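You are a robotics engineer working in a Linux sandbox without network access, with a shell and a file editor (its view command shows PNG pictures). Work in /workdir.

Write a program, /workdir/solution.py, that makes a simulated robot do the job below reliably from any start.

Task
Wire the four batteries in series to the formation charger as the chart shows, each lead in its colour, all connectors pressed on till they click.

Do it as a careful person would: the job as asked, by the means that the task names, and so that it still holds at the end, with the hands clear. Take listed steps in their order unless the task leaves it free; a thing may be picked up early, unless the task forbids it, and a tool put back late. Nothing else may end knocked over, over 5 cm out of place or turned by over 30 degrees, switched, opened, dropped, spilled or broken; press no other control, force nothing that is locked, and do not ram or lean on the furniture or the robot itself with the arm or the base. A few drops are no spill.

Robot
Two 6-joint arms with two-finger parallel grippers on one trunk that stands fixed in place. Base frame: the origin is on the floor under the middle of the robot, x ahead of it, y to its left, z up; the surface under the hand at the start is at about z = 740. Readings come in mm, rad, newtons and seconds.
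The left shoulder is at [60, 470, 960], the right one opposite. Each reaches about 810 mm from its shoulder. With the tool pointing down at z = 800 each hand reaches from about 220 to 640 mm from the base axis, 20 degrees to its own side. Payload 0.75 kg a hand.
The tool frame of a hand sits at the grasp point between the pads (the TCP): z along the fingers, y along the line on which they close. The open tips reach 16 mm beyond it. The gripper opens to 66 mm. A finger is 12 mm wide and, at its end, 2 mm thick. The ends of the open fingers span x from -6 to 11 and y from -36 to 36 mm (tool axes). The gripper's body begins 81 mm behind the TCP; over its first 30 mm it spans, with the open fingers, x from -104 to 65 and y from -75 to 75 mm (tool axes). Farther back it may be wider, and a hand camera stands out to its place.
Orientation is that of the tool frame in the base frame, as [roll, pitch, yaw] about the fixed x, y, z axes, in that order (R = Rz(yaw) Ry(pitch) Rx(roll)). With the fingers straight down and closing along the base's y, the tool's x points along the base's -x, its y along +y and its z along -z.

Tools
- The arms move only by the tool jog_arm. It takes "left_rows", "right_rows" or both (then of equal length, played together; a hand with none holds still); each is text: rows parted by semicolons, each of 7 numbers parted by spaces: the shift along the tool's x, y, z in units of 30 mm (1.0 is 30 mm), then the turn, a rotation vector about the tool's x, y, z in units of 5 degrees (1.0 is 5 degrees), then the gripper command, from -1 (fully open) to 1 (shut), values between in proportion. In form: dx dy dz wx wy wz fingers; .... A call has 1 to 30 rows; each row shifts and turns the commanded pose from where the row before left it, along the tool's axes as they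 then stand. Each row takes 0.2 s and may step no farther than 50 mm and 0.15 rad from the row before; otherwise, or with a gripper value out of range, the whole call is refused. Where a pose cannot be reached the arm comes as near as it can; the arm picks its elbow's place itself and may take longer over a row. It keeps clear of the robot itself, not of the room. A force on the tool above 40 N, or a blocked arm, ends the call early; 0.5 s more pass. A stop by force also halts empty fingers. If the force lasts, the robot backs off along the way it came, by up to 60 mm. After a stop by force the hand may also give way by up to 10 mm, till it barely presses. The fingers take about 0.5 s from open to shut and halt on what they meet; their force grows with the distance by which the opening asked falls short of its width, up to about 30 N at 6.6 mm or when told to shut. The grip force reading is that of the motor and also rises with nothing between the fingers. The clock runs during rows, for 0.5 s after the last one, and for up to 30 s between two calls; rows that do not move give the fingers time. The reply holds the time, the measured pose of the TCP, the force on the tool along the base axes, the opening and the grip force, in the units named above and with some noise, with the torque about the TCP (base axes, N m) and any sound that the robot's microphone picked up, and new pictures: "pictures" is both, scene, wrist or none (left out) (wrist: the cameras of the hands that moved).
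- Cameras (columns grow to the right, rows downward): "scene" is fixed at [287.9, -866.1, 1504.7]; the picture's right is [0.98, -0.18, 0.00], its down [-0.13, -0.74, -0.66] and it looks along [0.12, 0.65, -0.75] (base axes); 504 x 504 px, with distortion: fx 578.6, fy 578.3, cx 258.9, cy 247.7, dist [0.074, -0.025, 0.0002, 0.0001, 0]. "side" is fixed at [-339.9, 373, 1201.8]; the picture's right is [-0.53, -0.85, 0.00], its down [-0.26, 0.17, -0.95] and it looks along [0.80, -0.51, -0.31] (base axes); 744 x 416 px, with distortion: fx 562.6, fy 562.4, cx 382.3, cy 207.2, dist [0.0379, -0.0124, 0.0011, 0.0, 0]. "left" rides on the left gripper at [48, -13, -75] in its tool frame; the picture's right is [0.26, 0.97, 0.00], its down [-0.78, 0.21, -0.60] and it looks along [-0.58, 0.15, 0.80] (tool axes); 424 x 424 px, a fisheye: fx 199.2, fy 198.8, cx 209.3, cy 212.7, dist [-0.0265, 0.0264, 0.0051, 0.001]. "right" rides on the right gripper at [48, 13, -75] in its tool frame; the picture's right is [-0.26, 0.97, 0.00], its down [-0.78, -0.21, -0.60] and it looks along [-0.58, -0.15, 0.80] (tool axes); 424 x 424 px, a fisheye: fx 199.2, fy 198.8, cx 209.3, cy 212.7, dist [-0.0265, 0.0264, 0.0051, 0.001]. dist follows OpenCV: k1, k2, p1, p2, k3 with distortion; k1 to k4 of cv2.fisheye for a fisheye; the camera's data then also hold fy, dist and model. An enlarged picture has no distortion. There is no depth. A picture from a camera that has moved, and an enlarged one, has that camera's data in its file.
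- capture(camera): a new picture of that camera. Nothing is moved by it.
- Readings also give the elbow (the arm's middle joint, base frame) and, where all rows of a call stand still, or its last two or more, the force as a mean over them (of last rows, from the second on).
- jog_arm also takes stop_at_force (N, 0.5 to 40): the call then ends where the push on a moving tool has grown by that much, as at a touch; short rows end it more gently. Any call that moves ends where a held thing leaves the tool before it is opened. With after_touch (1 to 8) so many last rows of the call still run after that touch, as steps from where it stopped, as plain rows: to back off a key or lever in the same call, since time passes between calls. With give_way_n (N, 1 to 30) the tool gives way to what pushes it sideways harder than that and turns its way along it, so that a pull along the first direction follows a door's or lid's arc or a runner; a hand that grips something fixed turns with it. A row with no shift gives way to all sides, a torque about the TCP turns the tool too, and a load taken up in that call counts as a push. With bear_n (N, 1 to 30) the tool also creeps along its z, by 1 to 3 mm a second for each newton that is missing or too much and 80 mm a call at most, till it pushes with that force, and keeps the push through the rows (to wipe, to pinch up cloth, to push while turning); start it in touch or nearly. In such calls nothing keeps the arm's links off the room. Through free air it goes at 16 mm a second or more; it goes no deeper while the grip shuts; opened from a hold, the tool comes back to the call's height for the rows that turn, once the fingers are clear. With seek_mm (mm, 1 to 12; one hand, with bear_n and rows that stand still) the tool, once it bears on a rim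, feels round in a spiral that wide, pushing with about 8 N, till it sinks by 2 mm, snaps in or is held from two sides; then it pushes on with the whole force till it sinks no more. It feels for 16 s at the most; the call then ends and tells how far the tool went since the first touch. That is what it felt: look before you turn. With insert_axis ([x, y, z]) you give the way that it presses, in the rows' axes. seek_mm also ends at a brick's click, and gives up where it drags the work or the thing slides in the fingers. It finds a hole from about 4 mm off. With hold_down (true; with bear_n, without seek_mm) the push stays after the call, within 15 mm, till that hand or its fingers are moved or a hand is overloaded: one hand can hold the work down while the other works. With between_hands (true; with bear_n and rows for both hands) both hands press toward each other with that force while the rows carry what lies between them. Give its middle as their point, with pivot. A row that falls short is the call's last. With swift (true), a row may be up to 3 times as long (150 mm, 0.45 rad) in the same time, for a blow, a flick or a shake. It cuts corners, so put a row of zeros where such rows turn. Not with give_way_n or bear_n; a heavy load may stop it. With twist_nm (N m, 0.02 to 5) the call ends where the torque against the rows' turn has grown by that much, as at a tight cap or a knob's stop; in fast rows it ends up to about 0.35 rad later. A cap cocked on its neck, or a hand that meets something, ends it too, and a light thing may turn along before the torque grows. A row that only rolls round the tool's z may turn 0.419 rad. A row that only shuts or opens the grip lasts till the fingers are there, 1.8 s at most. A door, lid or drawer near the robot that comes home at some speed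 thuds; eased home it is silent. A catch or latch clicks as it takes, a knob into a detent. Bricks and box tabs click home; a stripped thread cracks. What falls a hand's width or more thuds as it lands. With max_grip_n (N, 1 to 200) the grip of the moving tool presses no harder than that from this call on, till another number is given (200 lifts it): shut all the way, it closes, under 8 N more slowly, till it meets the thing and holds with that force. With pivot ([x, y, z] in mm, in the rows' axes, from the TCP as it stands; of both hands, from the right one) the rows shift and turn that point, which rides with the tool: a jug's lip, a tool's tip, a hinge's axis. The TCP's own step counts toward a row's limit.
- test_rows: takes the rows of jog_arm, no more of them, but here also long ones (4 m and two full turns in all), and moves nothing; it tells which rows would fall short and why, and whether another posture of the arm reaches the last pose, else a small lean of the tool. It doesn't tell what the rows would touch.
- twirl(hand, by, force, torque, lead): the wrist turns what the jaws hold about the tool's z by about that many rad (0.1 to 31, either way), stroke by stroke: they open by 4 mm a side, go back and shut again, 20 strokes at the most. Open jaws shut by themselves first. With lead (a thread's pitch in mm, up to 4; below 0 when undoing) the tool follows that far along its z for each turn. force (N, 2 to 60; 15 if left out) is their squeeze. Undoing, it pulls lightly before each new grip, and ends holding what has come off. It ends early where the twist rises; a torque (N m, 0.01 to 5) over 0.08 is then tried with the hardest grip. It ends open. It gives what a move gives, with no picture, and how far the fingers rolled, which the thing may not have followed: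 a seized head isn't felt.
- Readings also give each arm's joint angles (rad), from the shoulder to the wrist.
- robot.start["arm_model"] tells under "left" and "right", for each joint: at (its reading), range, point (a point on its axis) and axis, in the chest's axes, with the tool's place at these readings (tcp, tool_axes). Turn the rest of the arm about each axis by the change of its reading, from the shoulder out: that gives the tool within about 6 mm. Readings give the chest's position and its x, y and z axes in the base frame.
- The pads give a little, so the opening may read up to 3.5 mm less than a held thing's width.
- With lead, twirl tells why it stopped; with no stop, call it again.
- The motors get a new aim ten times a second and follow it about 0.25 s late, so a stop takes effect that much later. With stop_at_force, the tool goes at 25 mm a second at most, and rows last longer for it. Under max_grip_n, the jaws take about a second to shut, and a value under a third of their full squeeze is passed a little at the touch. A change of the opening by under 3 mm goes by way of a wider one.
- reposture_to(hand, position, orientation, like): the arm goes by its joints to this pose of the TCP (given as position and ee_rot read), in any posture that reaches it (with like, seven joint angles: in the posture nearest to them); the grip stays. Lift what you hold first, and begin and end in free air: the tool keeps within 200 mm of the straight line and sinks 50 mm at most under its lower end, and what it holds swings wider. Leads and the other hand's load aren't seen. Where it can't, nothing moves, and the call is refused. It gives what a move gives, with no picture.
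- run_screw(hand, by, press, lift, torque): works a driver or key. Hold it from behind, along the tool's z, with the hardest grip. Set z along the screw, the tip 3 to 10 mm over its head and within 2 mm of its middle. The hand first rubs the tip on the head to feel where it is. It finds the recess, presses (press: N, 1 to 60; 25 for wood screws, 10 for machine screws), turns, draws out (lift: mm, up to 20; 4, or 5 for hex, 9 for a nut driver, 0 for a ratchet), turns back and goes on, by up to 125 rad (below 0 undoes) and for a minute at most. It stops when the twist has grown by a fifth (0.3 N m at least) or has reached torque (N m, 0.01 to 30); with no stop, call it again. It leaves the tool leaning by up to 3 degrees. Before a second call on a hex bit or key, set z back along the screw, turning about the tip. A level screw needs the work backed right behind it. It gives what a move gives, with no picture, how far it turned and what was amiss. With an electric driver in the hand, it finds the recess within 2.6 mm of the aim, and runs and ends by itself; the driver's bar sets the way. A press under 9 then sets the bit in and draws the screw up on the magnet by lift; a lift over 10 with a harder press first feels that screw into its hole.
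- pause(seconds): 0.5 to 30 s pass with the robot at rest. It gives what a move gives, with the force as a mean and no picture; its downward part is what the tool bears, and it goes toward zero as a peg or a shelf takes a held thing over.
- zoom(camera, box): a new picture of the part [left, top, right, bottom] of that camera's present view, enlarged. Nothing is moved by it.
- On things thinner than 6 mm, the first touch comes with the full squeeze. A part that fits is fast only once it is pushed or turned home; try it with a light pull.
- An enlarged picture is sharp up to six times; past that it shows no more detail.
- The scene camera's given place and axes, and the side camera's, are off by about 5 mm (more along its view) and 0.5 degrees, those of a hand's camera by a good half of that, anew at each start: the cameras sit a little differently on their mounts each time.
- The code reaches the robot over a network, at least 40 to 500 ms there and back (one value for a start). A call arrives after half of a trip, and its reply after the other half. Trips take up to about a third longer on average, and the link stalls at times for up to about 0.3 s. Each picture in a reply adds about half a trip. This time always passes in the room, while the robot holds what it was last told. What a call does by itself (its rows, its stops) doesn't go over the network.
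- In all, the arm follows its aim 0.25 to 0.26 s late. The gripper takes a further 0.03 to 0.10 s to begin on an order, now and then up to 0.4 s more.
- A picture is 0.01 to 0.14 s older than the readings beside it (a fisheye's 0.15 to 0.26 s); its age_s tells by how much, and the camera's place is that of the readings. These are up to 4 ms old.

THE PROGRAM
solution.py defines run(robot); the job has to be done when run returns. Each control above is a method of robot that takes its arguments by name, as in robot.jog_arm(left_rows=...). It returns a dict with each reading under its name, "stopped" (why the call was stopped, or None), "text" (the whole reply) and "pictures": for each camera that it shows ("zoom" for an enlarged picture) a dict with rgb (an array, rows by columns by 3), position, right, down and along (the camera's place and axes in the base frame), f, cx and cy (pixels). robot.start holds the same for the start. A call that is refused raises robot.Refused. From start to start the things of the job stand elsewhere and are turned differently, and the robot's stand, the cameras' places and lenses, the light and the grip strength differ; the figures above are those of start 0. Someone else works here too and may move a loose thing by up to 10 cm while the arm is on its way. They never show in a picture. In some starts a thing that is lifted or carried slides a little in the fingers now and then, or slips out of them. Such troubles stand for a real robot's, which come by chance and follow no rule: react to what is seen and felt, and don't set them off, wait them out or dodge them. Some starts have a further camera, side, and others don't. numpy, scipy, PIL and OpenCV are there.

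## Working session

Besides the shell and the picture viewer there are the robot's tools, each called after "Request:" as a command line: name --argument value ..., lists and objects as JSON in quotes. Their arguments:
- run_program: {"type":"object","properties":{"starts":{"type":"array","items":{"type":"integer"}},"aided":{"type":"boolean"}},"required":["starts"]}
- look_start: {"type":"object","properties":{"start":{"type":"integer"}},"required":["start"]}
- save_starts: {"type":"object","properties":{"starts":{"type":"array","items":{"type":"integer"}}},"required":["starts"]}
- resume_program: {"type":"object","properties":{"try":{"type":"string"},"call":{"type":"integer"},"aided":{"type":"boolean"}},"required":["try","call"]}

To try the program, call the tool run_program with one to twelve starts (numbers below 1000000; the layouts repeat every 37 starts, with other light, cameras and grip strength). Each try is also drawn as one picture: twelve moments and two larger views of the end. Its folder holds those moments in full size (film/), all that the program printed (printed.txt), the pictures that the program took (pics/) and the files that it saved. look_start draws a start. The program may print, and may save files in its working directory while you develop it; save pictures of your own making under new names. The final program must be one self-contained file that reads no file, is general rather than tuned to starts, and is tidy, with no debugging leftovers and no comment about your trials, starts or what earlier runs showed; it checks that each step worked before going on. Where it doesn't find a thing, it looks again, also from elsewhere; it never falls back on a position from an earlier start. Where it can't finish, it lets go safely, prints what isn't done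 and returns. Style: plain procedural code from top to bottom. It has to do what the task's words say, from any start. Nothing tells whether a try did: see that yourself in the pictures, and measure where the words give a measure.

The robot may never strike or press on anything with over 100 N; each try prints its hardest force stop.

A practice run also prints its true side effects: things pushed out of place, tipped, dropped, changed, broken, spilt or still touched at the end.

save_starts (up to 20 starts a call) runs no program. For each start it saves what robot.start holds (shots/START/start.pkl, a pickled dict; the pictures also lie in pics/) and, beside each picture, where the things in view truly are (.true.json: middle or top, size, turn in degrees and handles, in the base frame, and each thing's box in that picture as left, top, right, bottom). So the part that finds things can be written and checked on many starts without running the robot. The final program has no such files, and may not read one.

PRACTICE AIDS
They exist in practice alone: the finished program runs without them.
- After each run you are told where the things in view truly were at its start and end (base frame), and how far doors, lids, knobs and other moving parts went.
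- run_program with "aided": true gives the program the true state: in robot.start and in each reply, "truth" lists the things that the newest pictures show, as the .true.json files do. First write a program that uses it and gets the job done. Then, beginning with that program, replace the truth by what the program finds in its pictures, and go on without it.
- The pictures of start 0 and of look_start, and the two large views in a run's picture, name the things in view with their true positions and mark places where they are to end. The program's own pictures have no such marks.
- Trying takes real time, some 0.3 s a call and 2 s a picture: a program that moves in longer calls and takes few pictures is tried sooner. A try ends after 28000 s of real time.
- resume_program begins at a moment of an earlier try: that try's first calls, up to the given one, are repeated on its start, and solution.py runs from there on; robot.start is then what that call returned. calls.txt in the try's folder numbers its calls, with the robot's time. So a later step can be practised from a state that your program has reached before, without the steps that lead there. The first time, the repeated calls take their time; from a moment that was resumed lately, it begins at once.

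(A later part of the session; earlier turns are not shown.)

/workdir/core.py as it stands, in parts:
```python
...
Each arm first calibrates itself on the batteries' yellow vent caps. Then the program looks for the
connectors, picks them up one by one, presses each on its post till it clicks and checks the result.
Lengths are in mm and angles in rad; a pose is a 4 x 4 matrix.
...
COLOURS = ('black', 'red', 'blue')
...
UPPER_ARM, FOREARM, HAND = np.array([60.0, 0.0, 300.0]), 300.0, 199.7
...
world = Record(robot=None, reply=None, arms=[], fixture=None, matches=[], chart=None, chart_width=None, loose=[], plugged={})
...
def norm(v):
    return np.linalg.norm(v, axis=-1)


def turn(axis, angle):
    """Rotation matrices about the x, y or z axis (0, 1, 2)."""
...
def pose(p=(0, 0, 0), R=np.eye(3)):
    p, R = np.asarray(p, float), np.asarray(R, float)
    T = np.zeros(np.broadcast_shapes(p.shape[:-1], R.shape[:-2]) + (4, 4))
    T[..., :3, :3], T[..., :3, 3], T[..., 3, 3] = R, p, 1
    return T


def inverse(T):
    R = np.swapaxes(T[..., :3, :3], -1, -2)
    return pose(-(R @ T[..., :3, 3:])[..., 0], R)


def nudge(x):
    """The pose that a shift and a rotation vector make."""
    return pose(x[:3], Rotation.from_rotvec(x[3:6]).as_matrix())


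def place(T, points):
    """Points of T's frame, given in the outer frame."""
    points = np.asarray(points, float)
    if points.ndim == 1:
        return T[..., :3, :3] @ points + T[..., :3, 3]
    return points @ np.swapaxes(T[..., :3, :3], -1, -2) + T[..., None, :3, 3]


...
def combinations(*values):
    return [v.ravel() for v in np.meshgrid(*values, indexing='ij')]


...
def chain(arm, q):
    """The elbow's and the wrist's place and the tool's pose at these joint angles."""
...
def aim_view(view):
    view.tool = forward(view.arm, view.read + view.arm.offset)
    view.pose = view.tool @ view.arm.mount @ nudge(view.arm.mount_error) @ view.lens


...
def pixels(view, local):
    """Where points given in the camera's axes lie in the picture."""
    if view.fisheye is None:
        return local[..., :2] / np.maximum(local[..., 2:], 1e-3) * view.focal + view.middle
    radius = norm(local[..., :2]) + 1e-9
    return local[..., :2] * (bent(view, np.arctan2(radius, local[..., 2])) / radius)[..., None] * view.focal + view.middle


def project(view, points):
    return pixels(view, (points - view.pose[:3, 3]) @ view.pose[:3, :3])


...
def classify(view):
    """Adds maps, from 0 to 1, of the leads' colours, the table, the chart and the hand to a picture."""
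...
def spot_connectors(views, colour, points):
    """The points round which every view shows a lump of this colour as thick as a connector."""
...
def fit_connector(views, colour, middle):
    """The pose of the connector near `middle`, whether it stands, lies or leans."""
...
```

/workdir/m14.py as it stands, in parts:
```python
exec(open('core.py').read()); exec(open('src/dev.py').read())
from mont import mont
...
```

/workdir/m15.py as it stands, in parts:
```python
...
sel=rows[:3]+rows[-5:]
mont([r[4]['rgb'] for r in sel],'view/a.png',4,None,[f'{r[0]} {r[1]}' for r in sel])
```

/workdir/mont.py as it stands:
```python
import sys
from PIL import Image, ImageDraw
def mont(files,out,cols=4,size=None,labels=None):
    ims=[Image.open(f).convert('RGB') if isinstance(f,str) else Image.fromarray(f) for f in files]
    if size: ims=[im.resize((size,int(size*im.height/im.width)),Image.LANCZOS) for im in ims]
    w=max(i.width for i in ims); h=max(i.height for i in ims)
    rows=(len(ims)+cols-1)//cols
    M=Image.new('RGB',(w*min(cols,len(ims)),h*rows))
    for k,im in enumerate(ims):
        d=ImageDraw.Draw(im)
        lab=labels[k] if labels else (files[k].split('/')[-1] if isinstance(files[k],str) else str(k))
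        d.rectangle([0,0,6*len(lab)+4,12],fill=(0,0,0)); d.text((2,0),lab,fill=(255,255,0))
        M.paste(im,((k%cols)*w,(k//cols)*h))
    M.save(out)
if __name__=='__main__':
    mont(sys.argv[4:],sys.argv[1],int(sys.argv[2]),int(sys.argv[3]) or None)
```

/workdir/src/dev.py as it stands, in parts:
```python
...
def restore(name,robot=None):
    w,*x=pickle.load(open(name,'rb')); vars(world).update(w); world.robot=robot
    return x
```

```bash
cd /workdir && for s in 4 7 12 21 9 17; do cut -c1-150 runs/013_start$s/log.txt; done; cat > m16.py <<'E'
exec(open('core.py').read()); exec(open('src/dev.py').read())
from mont import mont
import sys
def outline(v,T,col=(255,0,255)):
    im=v.rgb.copy(); a=np.linspace(0,2*np.pi,25)
    for s,c in((0,(0,255,255)),(33,col)): cv2.polylines(im,[project(v,place(T,np.c_[11*np.cos(a),11*np.sin(a),s+0*a])).round().astype(np.int32)],False,c,1)
    cv2.polylines(im,[project(v,place(T,np.c_[18.5+0*a,3.6*np.cos(a),20+3.6*np.sin(a)])).round().astype(np.int32)],False,(255,255,0),1)
    return im
if __name__=='__main__':
  ims=[];lab=[]
  for st in(4,7,12,21,9,17):
    V,S,TR,C=restore(f'runs/013_start{st}/st.pkl'); T=[t for t in TR if 'connector' in t['name']]
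    for v in V+S: aim_view(v); classify(v)
    G=place(world.fixture,np.column_stack(combinations(np.arange(-180,330,3.),np.arange(-510,520,3.),[753])))
    for col in COLOURS:
        t0=time.time(); F=spot_connectors(S+V,col,G); tt=np.array([t['centre'] for t in T if t['name'].startswith(col)])
        print(st,col,len(tt),len(F),[(np.round(norm(tt-f).min(),1) if norm(tt-f).min()<12 else (f-world.fixture[:3,3]).round().tolist()) for f in F].__repr__().replace('np.float64',''),f'{time.time()-t0:.1f}')
    for t,vs in C:
        for v in vs: classify(v)
        t0=time.time(); c=fit_connector(vs,t['name'].split()[0],np.array(t['centre'])+[2,-2,0])
        R=c.pose[:3,:3]; print('   ',t['name'][:5],(c.middle-t['centre']).round(1),'tilt',t['tilt'],round(np.degrees(np.arccos(R[2,2]))),'yaw',t['yaw'],round(np.degrees(np.arctan2(R[1,0],R[0,0]))),'bootz',round(np.degrees(np.arcsin(R[2,0]))),f'margin {c.margin:.1f} flaw {c.flaw:.2f} {time.time()-t0:.1f}s')
        if t['tilt']>20: ims+=[outline(v,c.pose) for v in vs]; lab+=[str(st)]*len(vs)
  mont(ims,'view/a.png',6,280,lab)
E
python3 m16.py
```

```text
left [-1.1  0.5 -0.7  3.9 -1.9 -0.2] [0.  4.5 0. ] [(15, 0.34), (23, 0.32), (17, 0.27), (21, 0.3), (12, 0.42), (13, 0.42), (17, 0.21), (24, 0.33)]
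right [-0.1  0.1  0.1 -0.4 -2.3  0.9] [-1.6  2.  -0.6] [(14, 0.39), (17, 0.57), (23, 0.19), (17, 0.24), (24, 0.2), (19, 0.65), (24, 0.2), (18, 0.51), 
fixture [532.84 -52.27] -0.27 91.6
chart [276.  60.   0.] 235.0
left [-0.2  0.   0.5  1.2 -0.2  2.7] [-0.5 -1.8  3.9] [(17, 0.25), (18, 0.15), (23, 0.19), (24, 0.16), (16, 0.19), (18, 0.12), (24, 0.21), (23, 0.36)]
right [-0.5  0.1  0.2  0.5  1.2  3.1] [ 1.5 -0.7 -6.1] [(19, 0.21), (19, 0.26), (16, 0.15), (23, 0.11), (23, 0.27), (13, 0.21), (14, 0.1), (24, 0.14),
fixture [ 471.27 -102.68] -0.4 90.7
chart [196.  10.   0.] 235.0
left [-0.3  0.1 -0.2  2.9 -1.7  2.9] [ 1.3  1.7 -1.6] [(12, 0.29), (13, 0.3), (13, 0.15), (18, 0.16), (12, 0.13), (12, 0.2), (12, 0.16), (22, 0.26)]
right [-0.8  0.5 -0.4 -0.4  2.1 -1.8] [-0.7  0.7  1.6] [(18, 0.27), (20, 0.21), (19, 0.25), (23, 0.23), (15, 0.26), (20, 0.25), (15, 0.18), (17, 0.14)
fixture [ 524.71 -108.21] -0.86 88.6
chart [244.  80.   0.] 235.0
left [-0.4  0.4  0.  -0.5  1.6  2.7] [-0.8  2.1  1.9] [(15, 0.13), (18, 0.14), (22, 0.15), (24, 0.12), (15, 0.18), (17, 0.19), (20, 0.11), (24, 0.33)]
right [ 0.3  0.1  0.   0.8 -0.7  2.6] [-3.   2.8 -0.4] [(14, 0.17), (19, 0.22), (20, 0.14), (23, 0.22), (24, 0.14), (21, 0.25), (14, 0.16), (19, 0.13)
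fixture [473.45 -96.27] 0.22 89.6
chart [264. -10.   0.] 235.0
left [-2.1  0.1 -0.4  6.3  0.1 -0.6] [ 0.8  0.9 -1.7] [(13, 3.11), (19, 0.68), (15, 0.79), (13, 0.83), (14, 0.46), (13, 0.97), (17, 0.6), (13, 0.81)]
right [ 0.2  0.1  0.  -2.1  0.2  2.5] [-0.3 -0.  -0.4] [(19, 0.47), (19, 0.48), (20, 0.45), (14, 0.73), (12, 0.37), (17, 0.57), (15, 0.43), (20, 0.45)
fixture [ 426.22 -205.54] -0.69 100.8
chart [248. -40.   0.] 235.0
left [ 0.   0.3 -0.4  0.8 -1.  -1. ] [-2.6  3.4 -3. ] [(14, 0.17), (15, 0.11), (13, 0.12), (16, 0.14), (16, 0.11), (15, 0.12), (24, 0.12), (20, 0.23)]
right [-0.   0.5 -0.3 -1.2 -0.1  0.7] [ 5.1 -0.7  4.4] [(24, 0.16), (18, 0.19), (18, 0.16), (21, 0.18), (16, 0.18), (22, 0.16), (16, 0.21), (15, 0.16)
fixture [ 477.15 -203.61] -0.43 102.3
chart [252.  30.   0.] 235.0
4 black 8 21 [[28.0, -366.0, 753.0], [55.0, 180.0, 753.0], [-137.0, -371.0, 753.0], [-94.0, -288.0, 753.0], (3.1), [38.0, 165.0, 753.0], (11.0), [17.0, -260.0, 753.0], [-142.0, -200.0, 753.0], (8.8), [8.0, -495.0, 753.0], [56.0, -236.0, 753.0], [-32.0, 168.0, 753.0], [-49.0, 179.0, 753.0], [-2.0, 179.0, 753.0], [67.0, 165.0, 753.0], [-72.0, 178.0, 753.0], [22.0, 178.0, 753.0], [98.0, 492.0, 753.0], [176.0, 491.0, 753.0], [29.0, 489.0, 753.0]] 1.4
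4 red 2 2 [(6.9), (6.4)] 1.0
4 blue 2 2 [(5.0), (4.9)] 0.9
    blue  [11.  -3.1  0.4] tilt 0 0 yaw -134.0 -132 bootz 0 margin 45.5 flaw 0.05 0.8s
    black [ 6.4 -1.8 -1.6] tilt 90 90 yaw 164.0 164 bootz 23 margin 44.3 flaw 0.37 0.7s
    black [10.7 15.1 -2.1] tilt 90 91 yaw 41.0 89 bootz 2 margin 41.4 flaw 0.21 0.6s
    black [ 8.4 -1.8 -1.4] tilt 0 1 yaw -64.0 -62 bootz 0 margin 1.4 flaw 0.57 0.7s
    black [ 6.9 -2.1 -1.7] tilt 0 1 yaw -120.0 -120 bootz 1 margin 39.3 flaw 0.49 0.7s
7 black 6 15 [[64.0, 180.0, 753.0], (4.1), [-83.0, 181.0, 753.0], (8.1), (7.4), (9.2), [-47.0, 177.0, 753.0], [6.0, -501.0, 753.0], (5.7), (11.7), [19.0, 174.0, 753.0], [-26.0, 177.0, 753.0], [-152.0, -338.0, 753.0], [40.0, 174.0, 753.0], [-5.0, 177.0, 753.0]] 1.0
7 red 2 2 [(8.4), (5.8)] 0.9
7 blue 2 5 [(11.0), (10.6), [250.0, 136.0, 753.0], [285.0, 170.0, 753.0], [271.0, 154.0, 753.0]] 0.9
    blue  [-2.1 -2.5 -2.9] tilt 90 90 yaw 51.0 51 bootz -7 margin 66.1 flaw 0.05 0.8s
    blue  [-3.1 -2.7 -2.2] tilt 0 0 yaw -131.0 -133 bootz 0 margin 29.5 flaw 0.05 1.0s
    red c [-2.  -3.4 -2.7] tilt 0 1 yaw -78.0 -82 bootz 0 margin 14.0 flaw 0.07 1.1s
    black [-5.5 -1.7 -2. ] tilt 0 1 yaw 112.0 110 bootz 0 margin 45.0 flaw 0.24 1.1s
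    black [-5.9 -3.7 -2.3] tilt 0 2 yaw 171.0 169 bootz 0 margin 96.9 flaw 0.34 0.9s
12 black 6 12 [[17.0, -294.0, 753.0], [55.0, -343.0, 753.0], (11.7), [56.0, -235.0, 753.0], [-159.0, -391.0, 753.0], [-5.0, 180.0, 753.0], (5.3), [-38.0, 181.0, 753.0], [54.0, 179.0, 753.0], [32.0, 165.0, 753.0], [6.0, -499.0, 753.0], [-6.0, 492.0, 753.0]] 1.0
12 red 2 2 [[-139.0, 311.0, 753.0], [57.0, 371.0, 753.0]] 1.5
12 blue 2 3 [[68.0, 454.0, 753.0], [127.0, 270.0, 753.0], [104.0, 310.0, 753.0]] 1.4
    blue  [ 6.7 -8.7 -0.3] tilt 0 0 yaw -92.0 -93 bootz 0 margin 3.9 flaw 0.04 1.1s
    black [-5.1 -7.5 -1.6] tilt 90 90 yaw 56.0 54 bootz -3 margin 16.4 flaw 0.37 1.4s
    black [-5.  -4.8 -1.8] tilt 90 91 yaw 106.0 104 bootz -19 margin 59.5 flaw 0.11 0.6s
    black [-6.6 -6.  -1.4] tilt 0 2 yaw -111.0 -111 bootz 1 margin 17.8 flaw 0.11 0.6s
    black [-4.6 -9.4 -1.4] tilt 0 2 yaw -102.0 -100 bootz 1 margin 52.3 flaw 0.46 1.0s
21 black 6 16 [(3.9), (5.4), [-122.0, -363.0, 753.0], [32.0, 180.0, 753.0], [-64.0, 177.0, 753.0], (11.6), [11.0, 174.0, 753.0], [-11.0, 177.0, 753.0], (8.1), [64.0, 173.0, 753.0], [-36.0, 175.0, 753.0], [14.0, -495.0, 753.0], (5.6), [-125.0, -260.0, 753.0], [32.0, -229.0, 753.0], [-88.0, 180.0, 753.0]] 1.1
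21 red 2 3 [[-154.0, 326.0, 753.0], (8.0), (7.0)] 0.9
21 blue 2 5 [[324.0, 115.0, 753.0], (11.0), (8.7), [295.0, 140.0, 753.0], [308.0, 151.0, 753.0]] 0.9
    red c [-4.9  3.6 -1.6] tilt 0 1 yaw -177.0 -176 bootz 1 margin 37.9 flaw 0.13 0.6s
    black [-0.8  3.8 -2.8] tilt 90 92 yaw 79.0 79 bootz -15 margin 27.1 flaw 0.46 0.8s
    black [-0.1  3.1 -0.4] tilt 90 89 yaw 126.0 127 bootz -19 margin 31.7 flaw 0.18 0.6s
    black [ 0.6  2.7 -1.5] tilt 1 2 yaw -120.0 -122 bootz -1 margin 45.8 flaw 0.22 0.5s
    black [ 0.6  4.6 -0.7] tilt 0 2 yaw 144.0 144 bootz 0 margin 70.0 flaw 0.45 0.6s
9 black 6 8 [(10.9), (5.1), [86.0, -198.0, 753.0], [91.0, -409.0, 753.0], (10.4), [6.0, -507.0, 753.0], (7.2), [-150.0, -280.0, 753.0]] 1.1
9 red 2 2 [[183.0, 401.0, 753.0], (10.4)] 1.1
9 blue 2 2 [(11.8), (4.9)] 1.1
    red c [ 2.6 -3.9 -1.8] tilt 0 1 yaw 99.0 97 bootz -1 margin 9.4 flaw 0.11 0.8s
    black [-2.1 -6.3 -0.5] tilt 0 3 yaw -150.0 -153 bootz 2 margin 50.9 flaw 0.42 0.8s
    black [-0.4 -2.9  0.8] tilt 0 3 yaw 148.0 147 bootz 3 margin 49.4 flaw 0.91 0.9s
    black [-0.5 -6.1  0.9] tilt 0 1 yaw 0.0 -1 bootz 1 margin 12.3 flaw 0.23 0.6s
    black [-1.4 -6.4 -0.3] tilt 0 2 yaw 154.0 153 bootz 1 margin 58.3 flaw 0.37 0.9s
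17 black 6 18 [[-77.0, 178.0, 753.0], [61.0, -240.0, 753.0], (11.3), (6.2), [21.0, 180.0, 753.0], (4.1), [61.0, -213.0, 753.0], (11.3), (7.3), [-14.0, 174.0, 753.0], [-53.0, 180.0, 753.0], [8.0, -493.0, 753.0], [-39.0, 168.0, 753.0], [44.0, 175.0, 753.0], [3.0, 496.0, 753.0], [34.0, 496.0, 753.0], (7.0), [-22.0, 495.0, 753.0]] 1.6
17 red 2 1 [(4.5)] 1.0
17 blue 2 4 [[310.0, 178.0, 753.0], (11.3), (5.7), [320.0, 205.0, 753.0]] 1.2
    red c [ 4.9 -2.5 -0.6] tilt 0 1 yaw 148.0 148 bootz 0 margin 57.4 flaw 0.05 0.8s
    blue  [ 4.7 -3.1 -0.9] tilt 0 0 yaw -87.0 -88 bootz 0 margin 60.2 flaw 0.05 0.7s
    black [ 1.  -3.6 -2.5] tilt 0 1 yaw 59.0 59 bootz -1 margin 11.1 flaw 0.53 0.5s
    black [-0.7 -5.4 -1.8] tilt 0 2 yaw 146.0 144 bootz -1 margin 54.4 flaw 0.26 0.7s
    black [ 1.3 -4.3 -3.7] tilt 0 4 yaw 90.0 92 bootz 0 margin 34.2 flaw 0.13 0.7s
```

View /workdir/view/a.png

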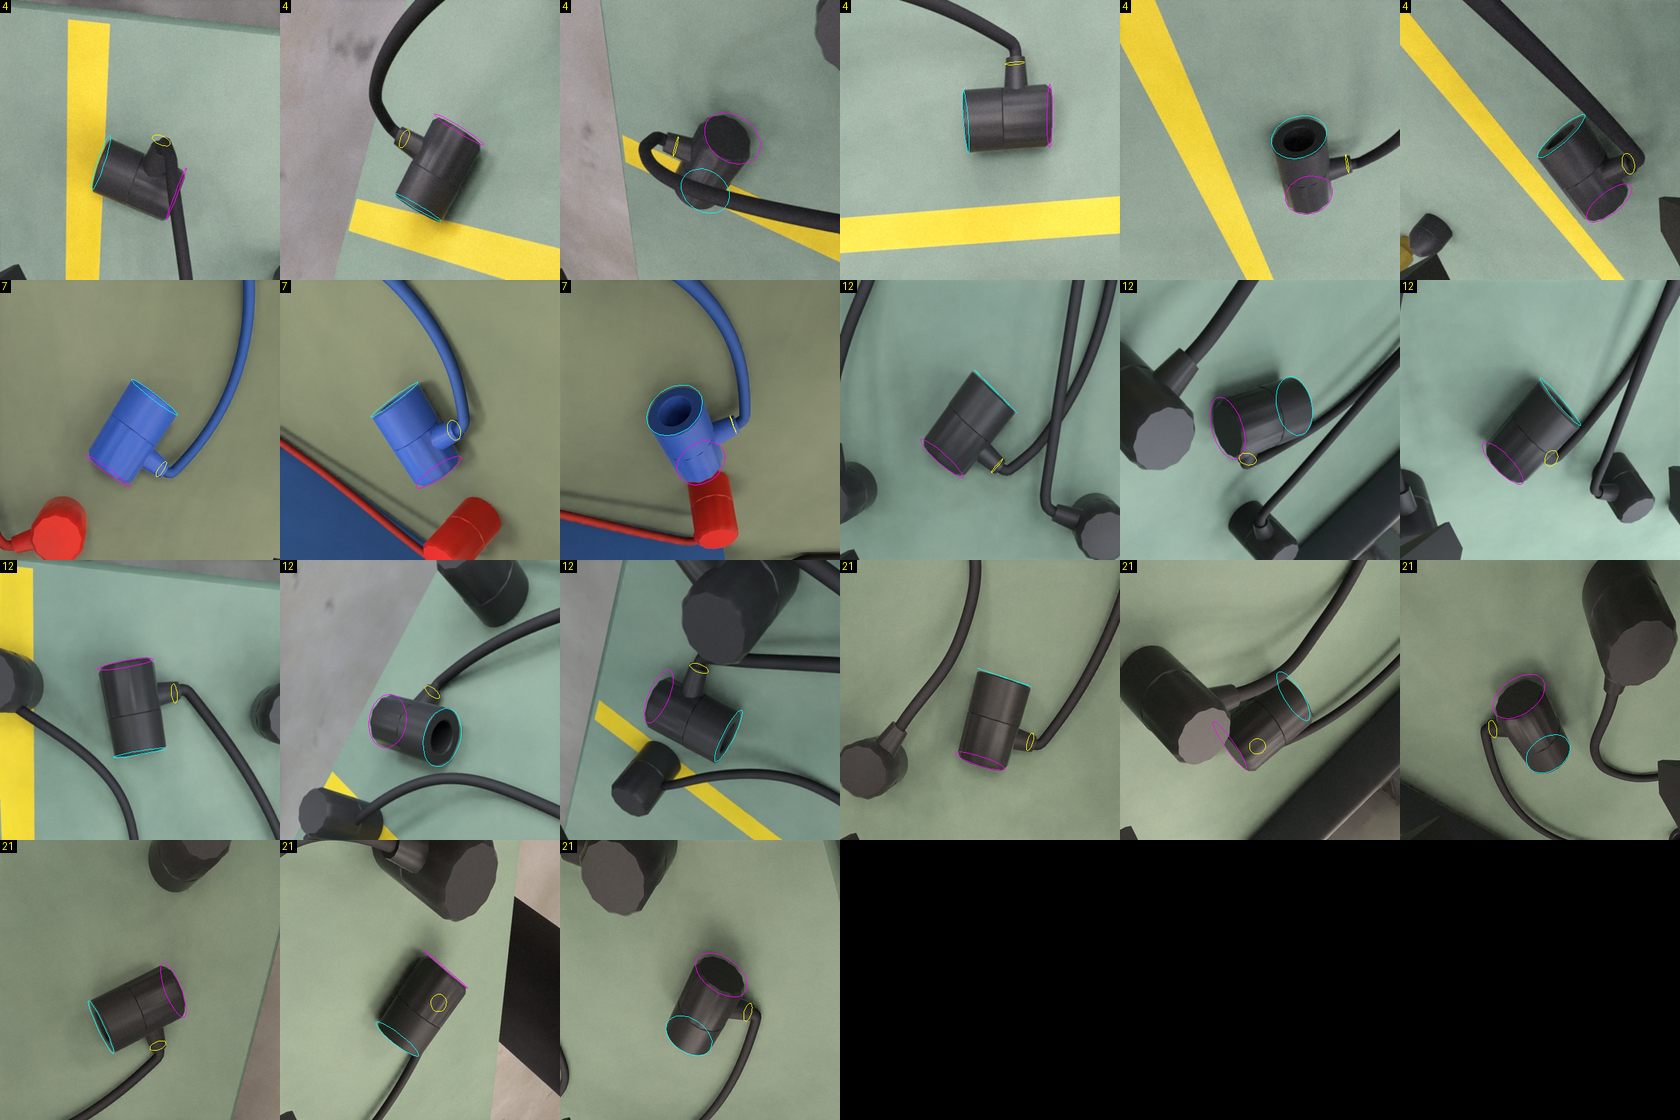

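```bash
cd /workdir && cat > m17.py <<'E'
exec(open('core.py').read()); exec(open('src/dev.py').read())
import sys
FIX={4:(525,-50),7:(475,-100),12:(525,-100),21:(475,-100),9:(425,-200),17:(475,-200),18:(425,-100),55:(425,-100)}
D=[]
for st,c in FIX.items():
    restore(f'runs/0{13 if st not in(18,55) else 12}_start{st}/st.pkl')
    for a in world.arms:
        M=[m for m in world.matches if m.view.arm is a and np.sqrt((m.miss**2).mean())<2]
        D.append((st,a,M,np.array([*c,0.])))
def grav(a,q):
    def U(q):
        e,w,T=chain(a,q); return (0.56*e[...,2]+0.4*(e[...,2]+w[...,2])+0.8*place(T,(-8,0,-120))[...,2])*0.0098
    return (U(q+1e-5*np.eye(6))-U(q))/1e-5
def fk2(a,q,x):
    up=turn(2,a.side*q[0])@turn(1,q[1]); fo=up@turn(1,q[2]); R=fo@turn(2,a.side*q[3])@turn(1,q[4])@turn(2,a.side*q[5])
    return pose(a.shoulder,np.eye(3))@nudge(x['base'])@pose(up@(UPPER_ARM+[x['len'][0],0,x['len'][1]])+(300+x['len'][2])*fo[:,2]+HAND*R[:,2],R)
PR={'off':[.05]*6,'mnt':[3,3,6,.006,.006,.006],'base':[5,5,5,.01,.01,.01],'len':[2,2,2],'grav':[.02]*6,'gain':[.01]*6,'f':[.01,2,2],'fix':[8,8,3],'pat':[.02,.02,.02,3]}
def fit(d,use,pat=np.zeros(4)):
    st,a,M,c=d; G=[grav(a,m.view.read) for m in M]
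    def unpack(v):
        x={k:np.zeros(len(p)) for k,p in PR.items()}; i=0
        for k in use: x[k]=v[i:i+len(PR[k])]*PR[k]; i+=len(PR[k])
        return x
    def f(v):
        x=unpack(v); out=[]; p=x['pat']+pat
        for m,g in zip(M,G):
            w=m.view; T=fk2(a,w.read*(1+x['gain'])+x['off']+x['grav']*g,x)@a.mount@nudge(x['mnt'])@getattr(w,'lens',np.eye(4))
            X=m.caps.copy(); X[:,0]*=1+p[0]; X[:,1]=np.sign(X[:,1])*(31*(1+p[1])+(abs(X[:,1])-31)*(1+p[2])); X[:,2]+=p[3]
            uv=pixels(w,place(inverse(T),X+c+x['fix'])); uv=(uv-w.middle)*(1+x['f'][0])+w.middle+x['f'][1:]
            out.append((uv-m.uv).ravel()/0.2)
        return np.concatenate(out+[v])
    n=sum(len(PR[k]) for k in use); r=least_squares(f,np.zeros(n),loss='soft_l1'); return np.sqrt(np.mean(r.fun[:-n]**2))*.2,unpack(r.x)
if __name__=='__main__':
  for use in (['off','mnt'],['off','mnt','pat'],['off','mnt','pat','fix'],['off','mnt','pat','grav'],['off','mnt','pat','gain'],['off','mnt','pat','f'],['off','mnt','pat','len'],['off','mnt','pat','base']):
    R=[fit(d,use) for d in D]; print(use[2:],np.array([r[0] for r in R]),np.mean([r[0] for r in R]).round(3))
    for k in use[2:]:
        X=np.array([r[1][k] for r in R])*(100 if k in('grav','gain') else np.array([100,100,100,1]) if k=='pat' else 1); print('     ',k,'med',np.median(X,0),'sd',X.std(0))
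E
time python3 m17.py
```

```text
[] [0.69 0.64 0.22 0.61 0.39 0.8  0.36 0.24 0.8  0.62 0.18 0.18 0.3  0.26 0.18 0.43] 0.431
['pat'] [0.53 0.54 0.21 0.51 0.32 0.49 0.26 0.23 0.71 0.55 0.16 0.16 0.23 0.23 0.16 0.31] 0.349
      pat med [0.73 1.19 0.65 1.4 ] sd [1.98 2.17 1.8  7.41]
['pat', 'fix'] [0.3  0.38 0.2  0.24 0.19 0.18 0.18 0.16 0.63 0.48 0.14 0.16 0.17 0.2  0.15 0.17] 0.246
      pat med [0.49 1.02 0.34 0.68] sd [1.4  0.91 1.44 1.44]
      fix med [-1.47  0.22  0.68] sd [5.24 4.08 1.44]
['pat', 'grav'] [0.46 0.48 0.2  0.33 0.18 0.29 0.19 0.18 0.61 0.48 0.14 0.16 0.18 0.22 0.15 0.19] 0.277
      pat med [0.63 0.94 0.46 2.2 ] sd [1.24 1.03 1.26 2.87]
      grav med [-0.   -0.01  0.13  0.31  0.15 -0.92] sd [0.   0.11 0.61 1.63 1.79 7.42]
['pat', 'gain'] [0.35 0.4  0.18 0.24 0.17 0.23 0.15 0.16 0.6  0.47 0.14 0.16 0.15 0.2  0.15 0.15] 0.245
      pat med [0.6  1.09 0.53 0.98] sd [1.12 1.06 1.09 4.5 ]
      gain med [0.01 0.   0.04 0.01 0.02 0.01] sd [0.79 0.55 0.58 0.35 0.45 0.15]
['pat', 'f'] [0.52 0.52 0.19 0.47 0.31 0.47 0.25 0.23 0.71 0.54 0.16 0.16 0.22 0.22 0.16 0.29] 0.339
      pat med [0.59 1.14 0.51 1.31] sd [1.87 1.95 1.67 7.86]
      f med [-0.    0.21 -0.56] sd [0.01 2.   0.89]
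['pat', 'len'] [0.31 0.38 0.21 0.25 0.18 0.2  0.17 0.16 0.64 0.48 0.14 0.16 0.17 0.21 0.15 0.17] 0.249
      pat med [0.59 0.92 0.36 1.29] sd [1.16 0.8  1.2  2.4 ]
      len med [0.06 0.13 0.07] sd [0.22 1.7  2.06]
['pat', 'base'] [0.29 0.35 0.2  0.24 0.19 0.18 0.18 0.16 0.63 0.47 0.14 0.15 0.16 0.19 0.15 0.16] 0.239
      pat med [0.49 0.96 0.35 0.61] sd [1.37 1.05 1.47 0.49]
      base med [ 1.04 -0.59 -1.77  0.   -0.01  0.  ] sd [5.49 4.09 2.22 0.01 0.01 0.  ]
real	0m58.734s
user	0m58.435s
sys	0m0.472s
```

```bash
cd /workdir; ls; cat build.sh; wc -l src/*; cat src/a_base.py
```

```text
build.sh
calobs.pkl
cam.py
core.py
exp.py
kin.py
lib0.py
m1.py
m10.py
m11.py
m12.py
m13.py
m14.py
m15.py
m16.py
m17.py
m2.py
m3.py
m4.py
m5.py
m6.py
m7.py
m8.py
m9.py
mont.py
pics
runs
sheet.py
shots
solution.py
src
start0
tr.py
view
#!/bin/bash
cd /workdir/src; cat [a-c]_*.py $( ls [d-z]_*.py 2>/dev/null | grep -v z_run) > ../core.py; cat ../core.py dev.py ${1:-exp.py} > ../solution.py; python3 -m pyflakes ../solution.py 2>/dev/null | head; python3 -c "import ast;ast.parse(open('../solution.py').read())"
  323 src/a_base.py
  119 src/b_air.py
  108 src/b_cal.py
  228 src/c_see.py
   27 src/dev.py
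   19 src/exp.py
  824 total
"""Wires four batteries in series to the formation charger.

Each arm first calibrates itself on the batteries' yellow vent caps. Then the program looks for the
connectors, picks them up one by one, presses each on its post till it clicks and checks the result.
Lengths are in mm and angles in rad; a pose is a 4 x 4 matrix.
"""
from types import SimpleNamespace as Record

import cv2
import numpy as np
from scipy.optimize import least_squares
from scipy.spatial import cKDTree
from scipy.spatial.transform import Rotation

TABLE = 740.0

# The battery tray and the charger, in their own frame: its origin is on the floor under the tray's middle.
CAPS = np.array([(x, side * (31 + 19.45 * k), 827.5) for x in (-22.9, 22.9) for side in (-1, 1) for k in range(6)])
POSTS = {'A+': (-62, 123), 'A-': (-62, 35.5), 'B+': (-62, -35.5), 'B-': (-62, -123), 'C+': (62, -123),
         'C-': (62, -35.5), 'D+': (62, 35.5), 'D-': (62, 123), 'charger+': (-62, 218.5), 'charger-': (62, 218.5)}
POST_TOP, POST_FOOT = 843.0, 828.5
BLOCKS = [((-97, -162, TABLE), (97, 162, 777)), ((-84, -136, TABLE), (84, 136, 826)),
          ((-30, -150, TABLE), (30, 150, 831)), ((-98, 186, TABLE), (98, 314, 827))]

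# A connector, in its own frame: z runs from the mouth to the top, x along the boot that holds the cable.
RADIUS, HEIGHT, BOOT_LEVEL, BOOT_RADIUS, BOOT_END = 11.0, 33.0, 20.0, 3.6, 18.5
COLOURS = ('black', 'red', 'blue')

# The arms
JOINT_LOW = np.array([-2.95, -1.70, 0.42, -2.95, 0.25, -2.95])
JOINT_HIGH = np.array([2.95, 1.21, 2.90, 2.95, 2.10, 2.95])
UPPER_ARM, FOREARM, HAND = np.array([60.0, 0.0, 300.0]), 300.0, 199.7
JOINT_SAG = np.array([0.0, -0.015, -0.007, 0.0, 0.0, 0.0])
JOINT_PLAY = np.array([0.003, 0.012, 0.007, 0.001, 0.002, 0.003])
JOINT_STIFFNESS = np.array([76e3, 275e3, 300e3, 50e3, 115e3, 30e3])
DOWN = np.diag([-1.0, 1.0, -1.0])
UP = np.array([0.0, 0.0, 1.0])
FULL_OPENING = 66.0
FINGER_DEPTHS = [0, 4, 9, 15, 22, 32, 43, 55, 68, 80]

world = Record(robot=None, reply=None, arms=[], fixture=None, matches=[], chart=None, chart_width=None, loose=[], plugged={})


# ---------------------------------------------------------------- geometry

def unit(v):
    return v / (np.linalg.norm(v, axis=-1, keepdims=True) + 1e-12)


def norm(v):
    return np.linalg.norm(v, axis=-1)


def turn(axis, angle):
    """Rotation matrices about the x, y or z axis (0, 1, 2)."""
    angle = np.asarray(angle, float)
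    i, j = (axis + 1) % 3, (axis + 2) % 3
    R = np.zeros(angle.shape + (3, 3))
    R[..., axis, axis] = 1
    R[..., i, i] = R[..., j, j] = np.cos(angle)
    R[..., j, i] = np.sin(angle)
    R[..., i, j] = -np.sin(angle)
    return R


def pose(p=(0, 0, 0), R=np.eye(3)):
    p, R = np.asarray(p, float), np.asarray(R, float)
    T = np.zeros(np.broadcast_shapes(p.shape[:-1], R.shape[:-2]) + (4, 4))
    T[..., :3, :3], T[..., :3, 3], T[..., 3, 3] = R, p, 1
    return T


def inverse(T):
    R = np.swapaxes(T[..., :3, :3], -1, -2)
    return pose(-(R @ T[..., :3, 3:])[..., 0], R)


def nudge(x):
    """The pose that a shift and a rotation vector make."""
    return pose(x[:3], Rotation.from_rotvec(x[3:6]).as_matrix())


def place(T, points):
    """Points of T's frame, given in the outer frame."""
    points = np.asarray(points, float)
    if points.ndim == 1:
        return T[..., :3, :3] @ points + T[..., :3, 3]
    return points @ np.swapaxes(T[..., :3, :3], -1, -2) + T[..., None, :3, 3]


def shifted(T, shift):
    return pose(T[..., :3, 3] + shift, T[..., :3, :3])


def combinations(*values):
    return [v.ravel() for v in np.meshgrid(*values, indexing='ij')]


# ---------------------------------------------------------------- kinematics

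def chain(arm, q):
    """The elbow's and the wrist's place and the tool's pose at these joint angles."""
    upper = turn(2, arm.side * q[..., 0]) @ turn(1, q[..., 1])
    fore = upper @ turn(1, q[..., 2])
    R = fore @ turn(2, arm.side * q[..., 3]) @ turn(1, q[..., 4]) @ turn(2, arm.side * q[..., 5])
    elbow = arm.shoulder + upper @ UPPER_ARM
    wrist = elbow + FOREARM * fore[..., 2]
    return elbow, wrist, pose(wrist + HAND * R[..., 2], R)


def forward(arm, q):
    return chain(arm, q)[2]


def solve(arm, T):
    """Joint angles for a tool pose; NaN where it is out of reach."""
    w = T[..., :3, 3] - HAND * T[..., :3, 2] - arm.shoulder
    upper, bend = norm(UPPER_ARM), np.arctan2(UPPER_ARM[0], UPPER_ARM[2])
    azimuth = np.arctan2(w[..., 1], w[..., 0])
    cosine = (norm(w) ** 2 - upper ** 2 - FOREARM ** 2) / (2 * upper * FOREARM)
    elbow = np.arccos(np.where(abs(cosine) <= 1, cosine, np.nan))
    lift = np.arctan2(norm(w[..., :2]), w[..., 2]) - np.arctan2(FOREARM * np.sin(elbow), upper + FOREARM * np.cos(elbow))
    M = np.swapaxes(turn(2, azimuth) @ turn(1, lift + elbow), -1, -2) @ T[..., :3, :3]
    return np.stack([arm.side * azimuth, lift - bend, elbow + bend, arm.side * np.arctan2(M[..., 1, 2], M[..., 0, 2]),
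                     np.arccos(np.clip(M[..., 2, 2], -1, 1)), arm.side * np.arctan2(M[..., 2, 1], -M[..., 2, 0])], -1)


def slack(arm, q):
    """How far the joints are from their limits; negative where a pose can't be taken."""
    read = q - arm.offset
    return np.nan_to_num(np.minimum(read - JOINT_LOW, JOINT_HIGH - read).min(-1), nan=-1.0)


def jacobian(arm, q):
    T, moved = forward(arm, q), forward(arm, q + 1e-5 * np.eye(6))
    spin = Rotation.from_matrix(moved[:, :3, :3] @ T[:3, :3].T).as_rotvec()
    return np.hstack([moved[:, :3, 3] - T[:3, 3], spin]).T / 1e-5


def new_arm(name, start):
    side = -1 if name == 'left' else 1
    right, along = unit(np.array([-0.256 * side, 0.9667, 0])), unit(np.array([-0.5768, -0.1527 * side, 0.8025]))
    down = unit(np.cross(along, right))
    mount = pose((48.2, 12.7 * side, -75), np.column_stack([np.cross(down, along), down, along]))
    shoulder = np.add(start['chest position'], start['arm_model'][name]['point'][1]).round()
    return Record(name=name, side=side, shoulder=shoulder, mount=mount, mount_error=np.zeros(6), offset=np.zeros(6),
                  read=None, aim=None, way=np.zeros(6), sag=JOINT_SAG.copy(), play=JOINT_PLAY.copy(), opening=FULL_OPENING,
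                  optics=None, table_colour=np.array([157.0, 175.0, 152.0]))


def joints(arm):
    """The true joint angles."""
    return arm.read + arm.offset


def tool(arm):
    return forward(arm, joints(arm))


# ---------------------------------------------------------------- motion

def note(reply):
    """Takes in the readings of a reply."""
    world.reply = reply
    for arm in world.arms:
        R = Rotation.from_euler('xyz', reply[arm.name + '_ee_rot']).as_matrix()
        given = np.delete(reply[arm.name + '_joint angles'], 2)
        q = solve(arm, pose(reply[arm.name + '_position'], R))
        arm.read = q if np.all(abs(q - given) < 0.03) else given
    return reply


def resume(arm):
    """Sets the commanded pose anew, to where the arm stands."""
    reply = world.reply
    target = arm.read
    note(world.robot.reposture_to(hand=arm.name, position=reply[arm.name + '_position'], orientation=reply[arm.name + '_ee_rot'],
                                  like=reply[arm.name + '_joint angles']))
    arm.aim, arm.way = target, np.zeros(6)


def send(arm, aims, rest=1, **options):
    """Jogs through these motor aims, one a row; tells whether all rows ran."""
    fingers = f'{1 - 2 * arm.opening / FULL_OPENING:.3f}'
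    rows, T = [], forward(arm, arm.aim)
    for aim in aims:
        step = inverse(T) @ forward(arm, aim)
        spin = Rotation.from_matrix(step[:3, :3]).as_rotvec()
        parts = int(max(norm(step[:3, 3]) / 48, norm(spin) / 0.145)) + 1
        for part in range(parts):
            shift = Rotation.from_rotvec(-spin * part / parts).apply(step[:3, 3]) / parts
            rows.append(' '.join(f'{v:.5f}' for v in [*shift / 30, *np.degrees(spin / parts) / 5]) + ' ' + fingers)
        T, arm.aim = T @ step, aim
    rows += ['0 0 0 0 0 0 ' + fingers] * rest
    for first in range(0, len(rows), 30):
        reply = note(world.robot.jog_arm(**{arm.name + '_rows': ';'.join(rows[first:first + 30])}, **options))
        if reply['stopped']:
            arm.aim, arm.way = arm.read, np.zeros(6)
            return False
    return True


def follow(arm, path, speed=35.0, rest=1, **options):
    """Moves along a path of true joint angles at `speed` mm a row, with the aim ahead by the joints' friction."""
    path = np.vstack([joints(arm), path])
    T = forward(arm, path)
    spin = Rotation.from_matrix(np.swapaxes(T[:-1, :3, :3], 1, 2) @ T[1:, :3, :3]).magnitude()
    length = np.maximum(np.maximum(norm(np.diff(T[:, :3, 3], axis=0)) / speed, spin / 0.13), abs(np.diff(path, axis=0)).max(1) / 0.15)
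    length = np.concatenate([[0], np.cumsum(length + 1e-9)])
    marks = np.linspace(0, length[-1], int(length[-1]) + 2)
    path = np.column_stack([np.interp(marks, length, column) for column in path.T])
    aims = []
    for step, q in zip(np.diff(path, axis=0), path[1:]):
        arm.way = np.where(abs(step) > 0.0005, np.sign(step), arm.way)
        aims.append(q - arm.offset + arm.sag + arm.way * arm.play)
    if not send(arm, aims, rest, **options):
        return False
    short = np.where(abs(step) > 0.0005, np.clip(path[-1] - joints(arm), -0.02, 0.02), 0)
    share = 0.15 if abs(path[-1] - path[0]).max() > 0.1 else 0.4
    arm.sag = arm.sag + (0.8 - share) * short
    arm.play = np.clip(arm.play + share * arm.way * short, 0.3 * JOINT_PLAY, 2.5 * JOINT_PLAY)
    return True


def straight(arm, goal, start=None):
    """The joint path on which the tool goes straight to the pose `goal`."""
    start = tool(arm) if start is None else start
    spin = Rotation.from_matrix(start[:3, :3].T @ goal[:3, :3]).as_rotvec()
    part = np.linspace(0, 1, int(max(norm(goal[:3, 3] - start[:3, 3]) / 8, norm(spin) / 0.05)) + 2)[1:, None]
    return solve(arm, pose(start[:3, 3] + part * (goal[:3, 3] - start[:3, 3]), start[:3, :3] @ Rotation.from_rotvec(part * spin).as_matrix()))


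def glide(arm, goal, speed=12.0, rest=1, **options):
    path = straight(arm, goal)
    if slack(arm, path).min() < -0.09 or abs(np.diff(np.vstack([joints(arm), path]), axis=0)).max() > 0.5:
        return False
    return follow(arm, path, speed, rest, **options)


def settle(arm, goal, tolerance=0.5):
    """Corrects what the friction has left of the way to `goal`."""
    for _ in range(5):
        now = tool(arm)
        if norm(now[:3, 3] - goal[:3, 3]) < tolerance and norm(now[:3, :3] - goal[:3, :3]).max() < 0.015:
            break
        glide(arm, goal)


def grip(arm, opening, rest=2):
    arm.opening = opening
    send(arm, [], rest)
    return world.reply[arm.name + '_width']


# ---------------------------------------------------------------- cameras

def picture_of(arm, picture):
    """A picture of the hand's camera, with the joint angles and the opening at which it was taken."""
    axes = Rotation.from_matrix(np.column_stack([picture[k] for k in ('right', 'down', 'along')])).as_matrix()
    view = Record(arm=arm, rgb=np.asarray(picture['rgb']), read=arm.read, width=world.reply[arm.name + '_width'],
                  lens=inverse(forward(arm, arm.read) @ arm.mount) @ pose(picture['position'], axes),
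                  focal=np.array([picture['f'], picture.get('fy', picture['f'])]), middle=np.array([picture['cx'], picture['cy']]),
                  fisheye=np.array(picture['dist']) if picture.get('model') == 'fisheye' else None)
    aim_view(view)
    classify(view)
    return view


def aim_view(view):
    view.tool = forward(view.arm, view.read + view.arm.offset)
    view.pose = view.tool @ view.arm.mount @ nudge(view.arm.mount_error) @ view.lens


def capture(arm):
    view = picture_of(arm, world.robot.capture(camera=arm.name)['pictures'][arm.name])
    arm.optics = view
    return view


def close_up(arm, target, radius):
    """An enlarged picture of the ball of this radius round `target`."""
    local = place(inverse(tool(arm) @ arm.mount @ nudge(arm.mount_error)), target)
    size = np.array(arm.optics.rgb.shape[1::-1])
    half = np.clip(arm.optics.focal[0] * radius / norm(local), 36, 120)
    middle = np.clip(pixels(arm.optics, local), half, size - half)
    box = [int(v) for v in (*(middle - half), *(middle + half))]
    return picture_of(arm, world.robot.zoom(camera=arm.name, box=box)['pictures']['zoom'])


def bent(view, angle):
    k, square = view.fisheye, angle * angle
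    return angle * (1 + square * (k[0] + square * (k[1] + square * (k[2] + square * k[3]))))


def pixels(view, local):
    """Where points given in the camera's axes lie in the picture."""
    if view.fisheye is None:
        return local[..., :2] / np.maximum(local[..., 2:], 1e-3) * view.focal + view.middle
    radius = norm(local[..., :2]) + 1e-9
    return local[..., :2] * (bent(view, np.arctan2(radius, local[..., 2])) / radius)[..., None] * view.focal + view.middle


def project(view, points):
    return pixels(view, (points - view.pose[:3, 3]) @ view.pose[:3, :3])


def rays(view, uv):
    """The directions, in the base frame, in which these pixels look."""
    xy = (np.asarray(uv, float) - view.middle) / view.focal
    if view.fisheye is None:
        local = unit(np.concatenate([xy, np.ones_like(xy[..., :1])], -1))
    else:
        angles = np.linspace(0, 1.6, 400)
        angle = np.interp(norm(xy), bent(view, angles), angles)[..., None]
        local = np.concatenate([unit(xy) * np.sin(angle), np.cos(angle)], -1)
    return local @ view.pose[:3, :3].T


def on_level(view, uv, z):
    direction = rays(view, uv)
    return view.pose[:3, 3] + direction * ((z - view.pose[2, 3]) / np.minimum(direction[..., 2], -1e-3))[..., None]
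```

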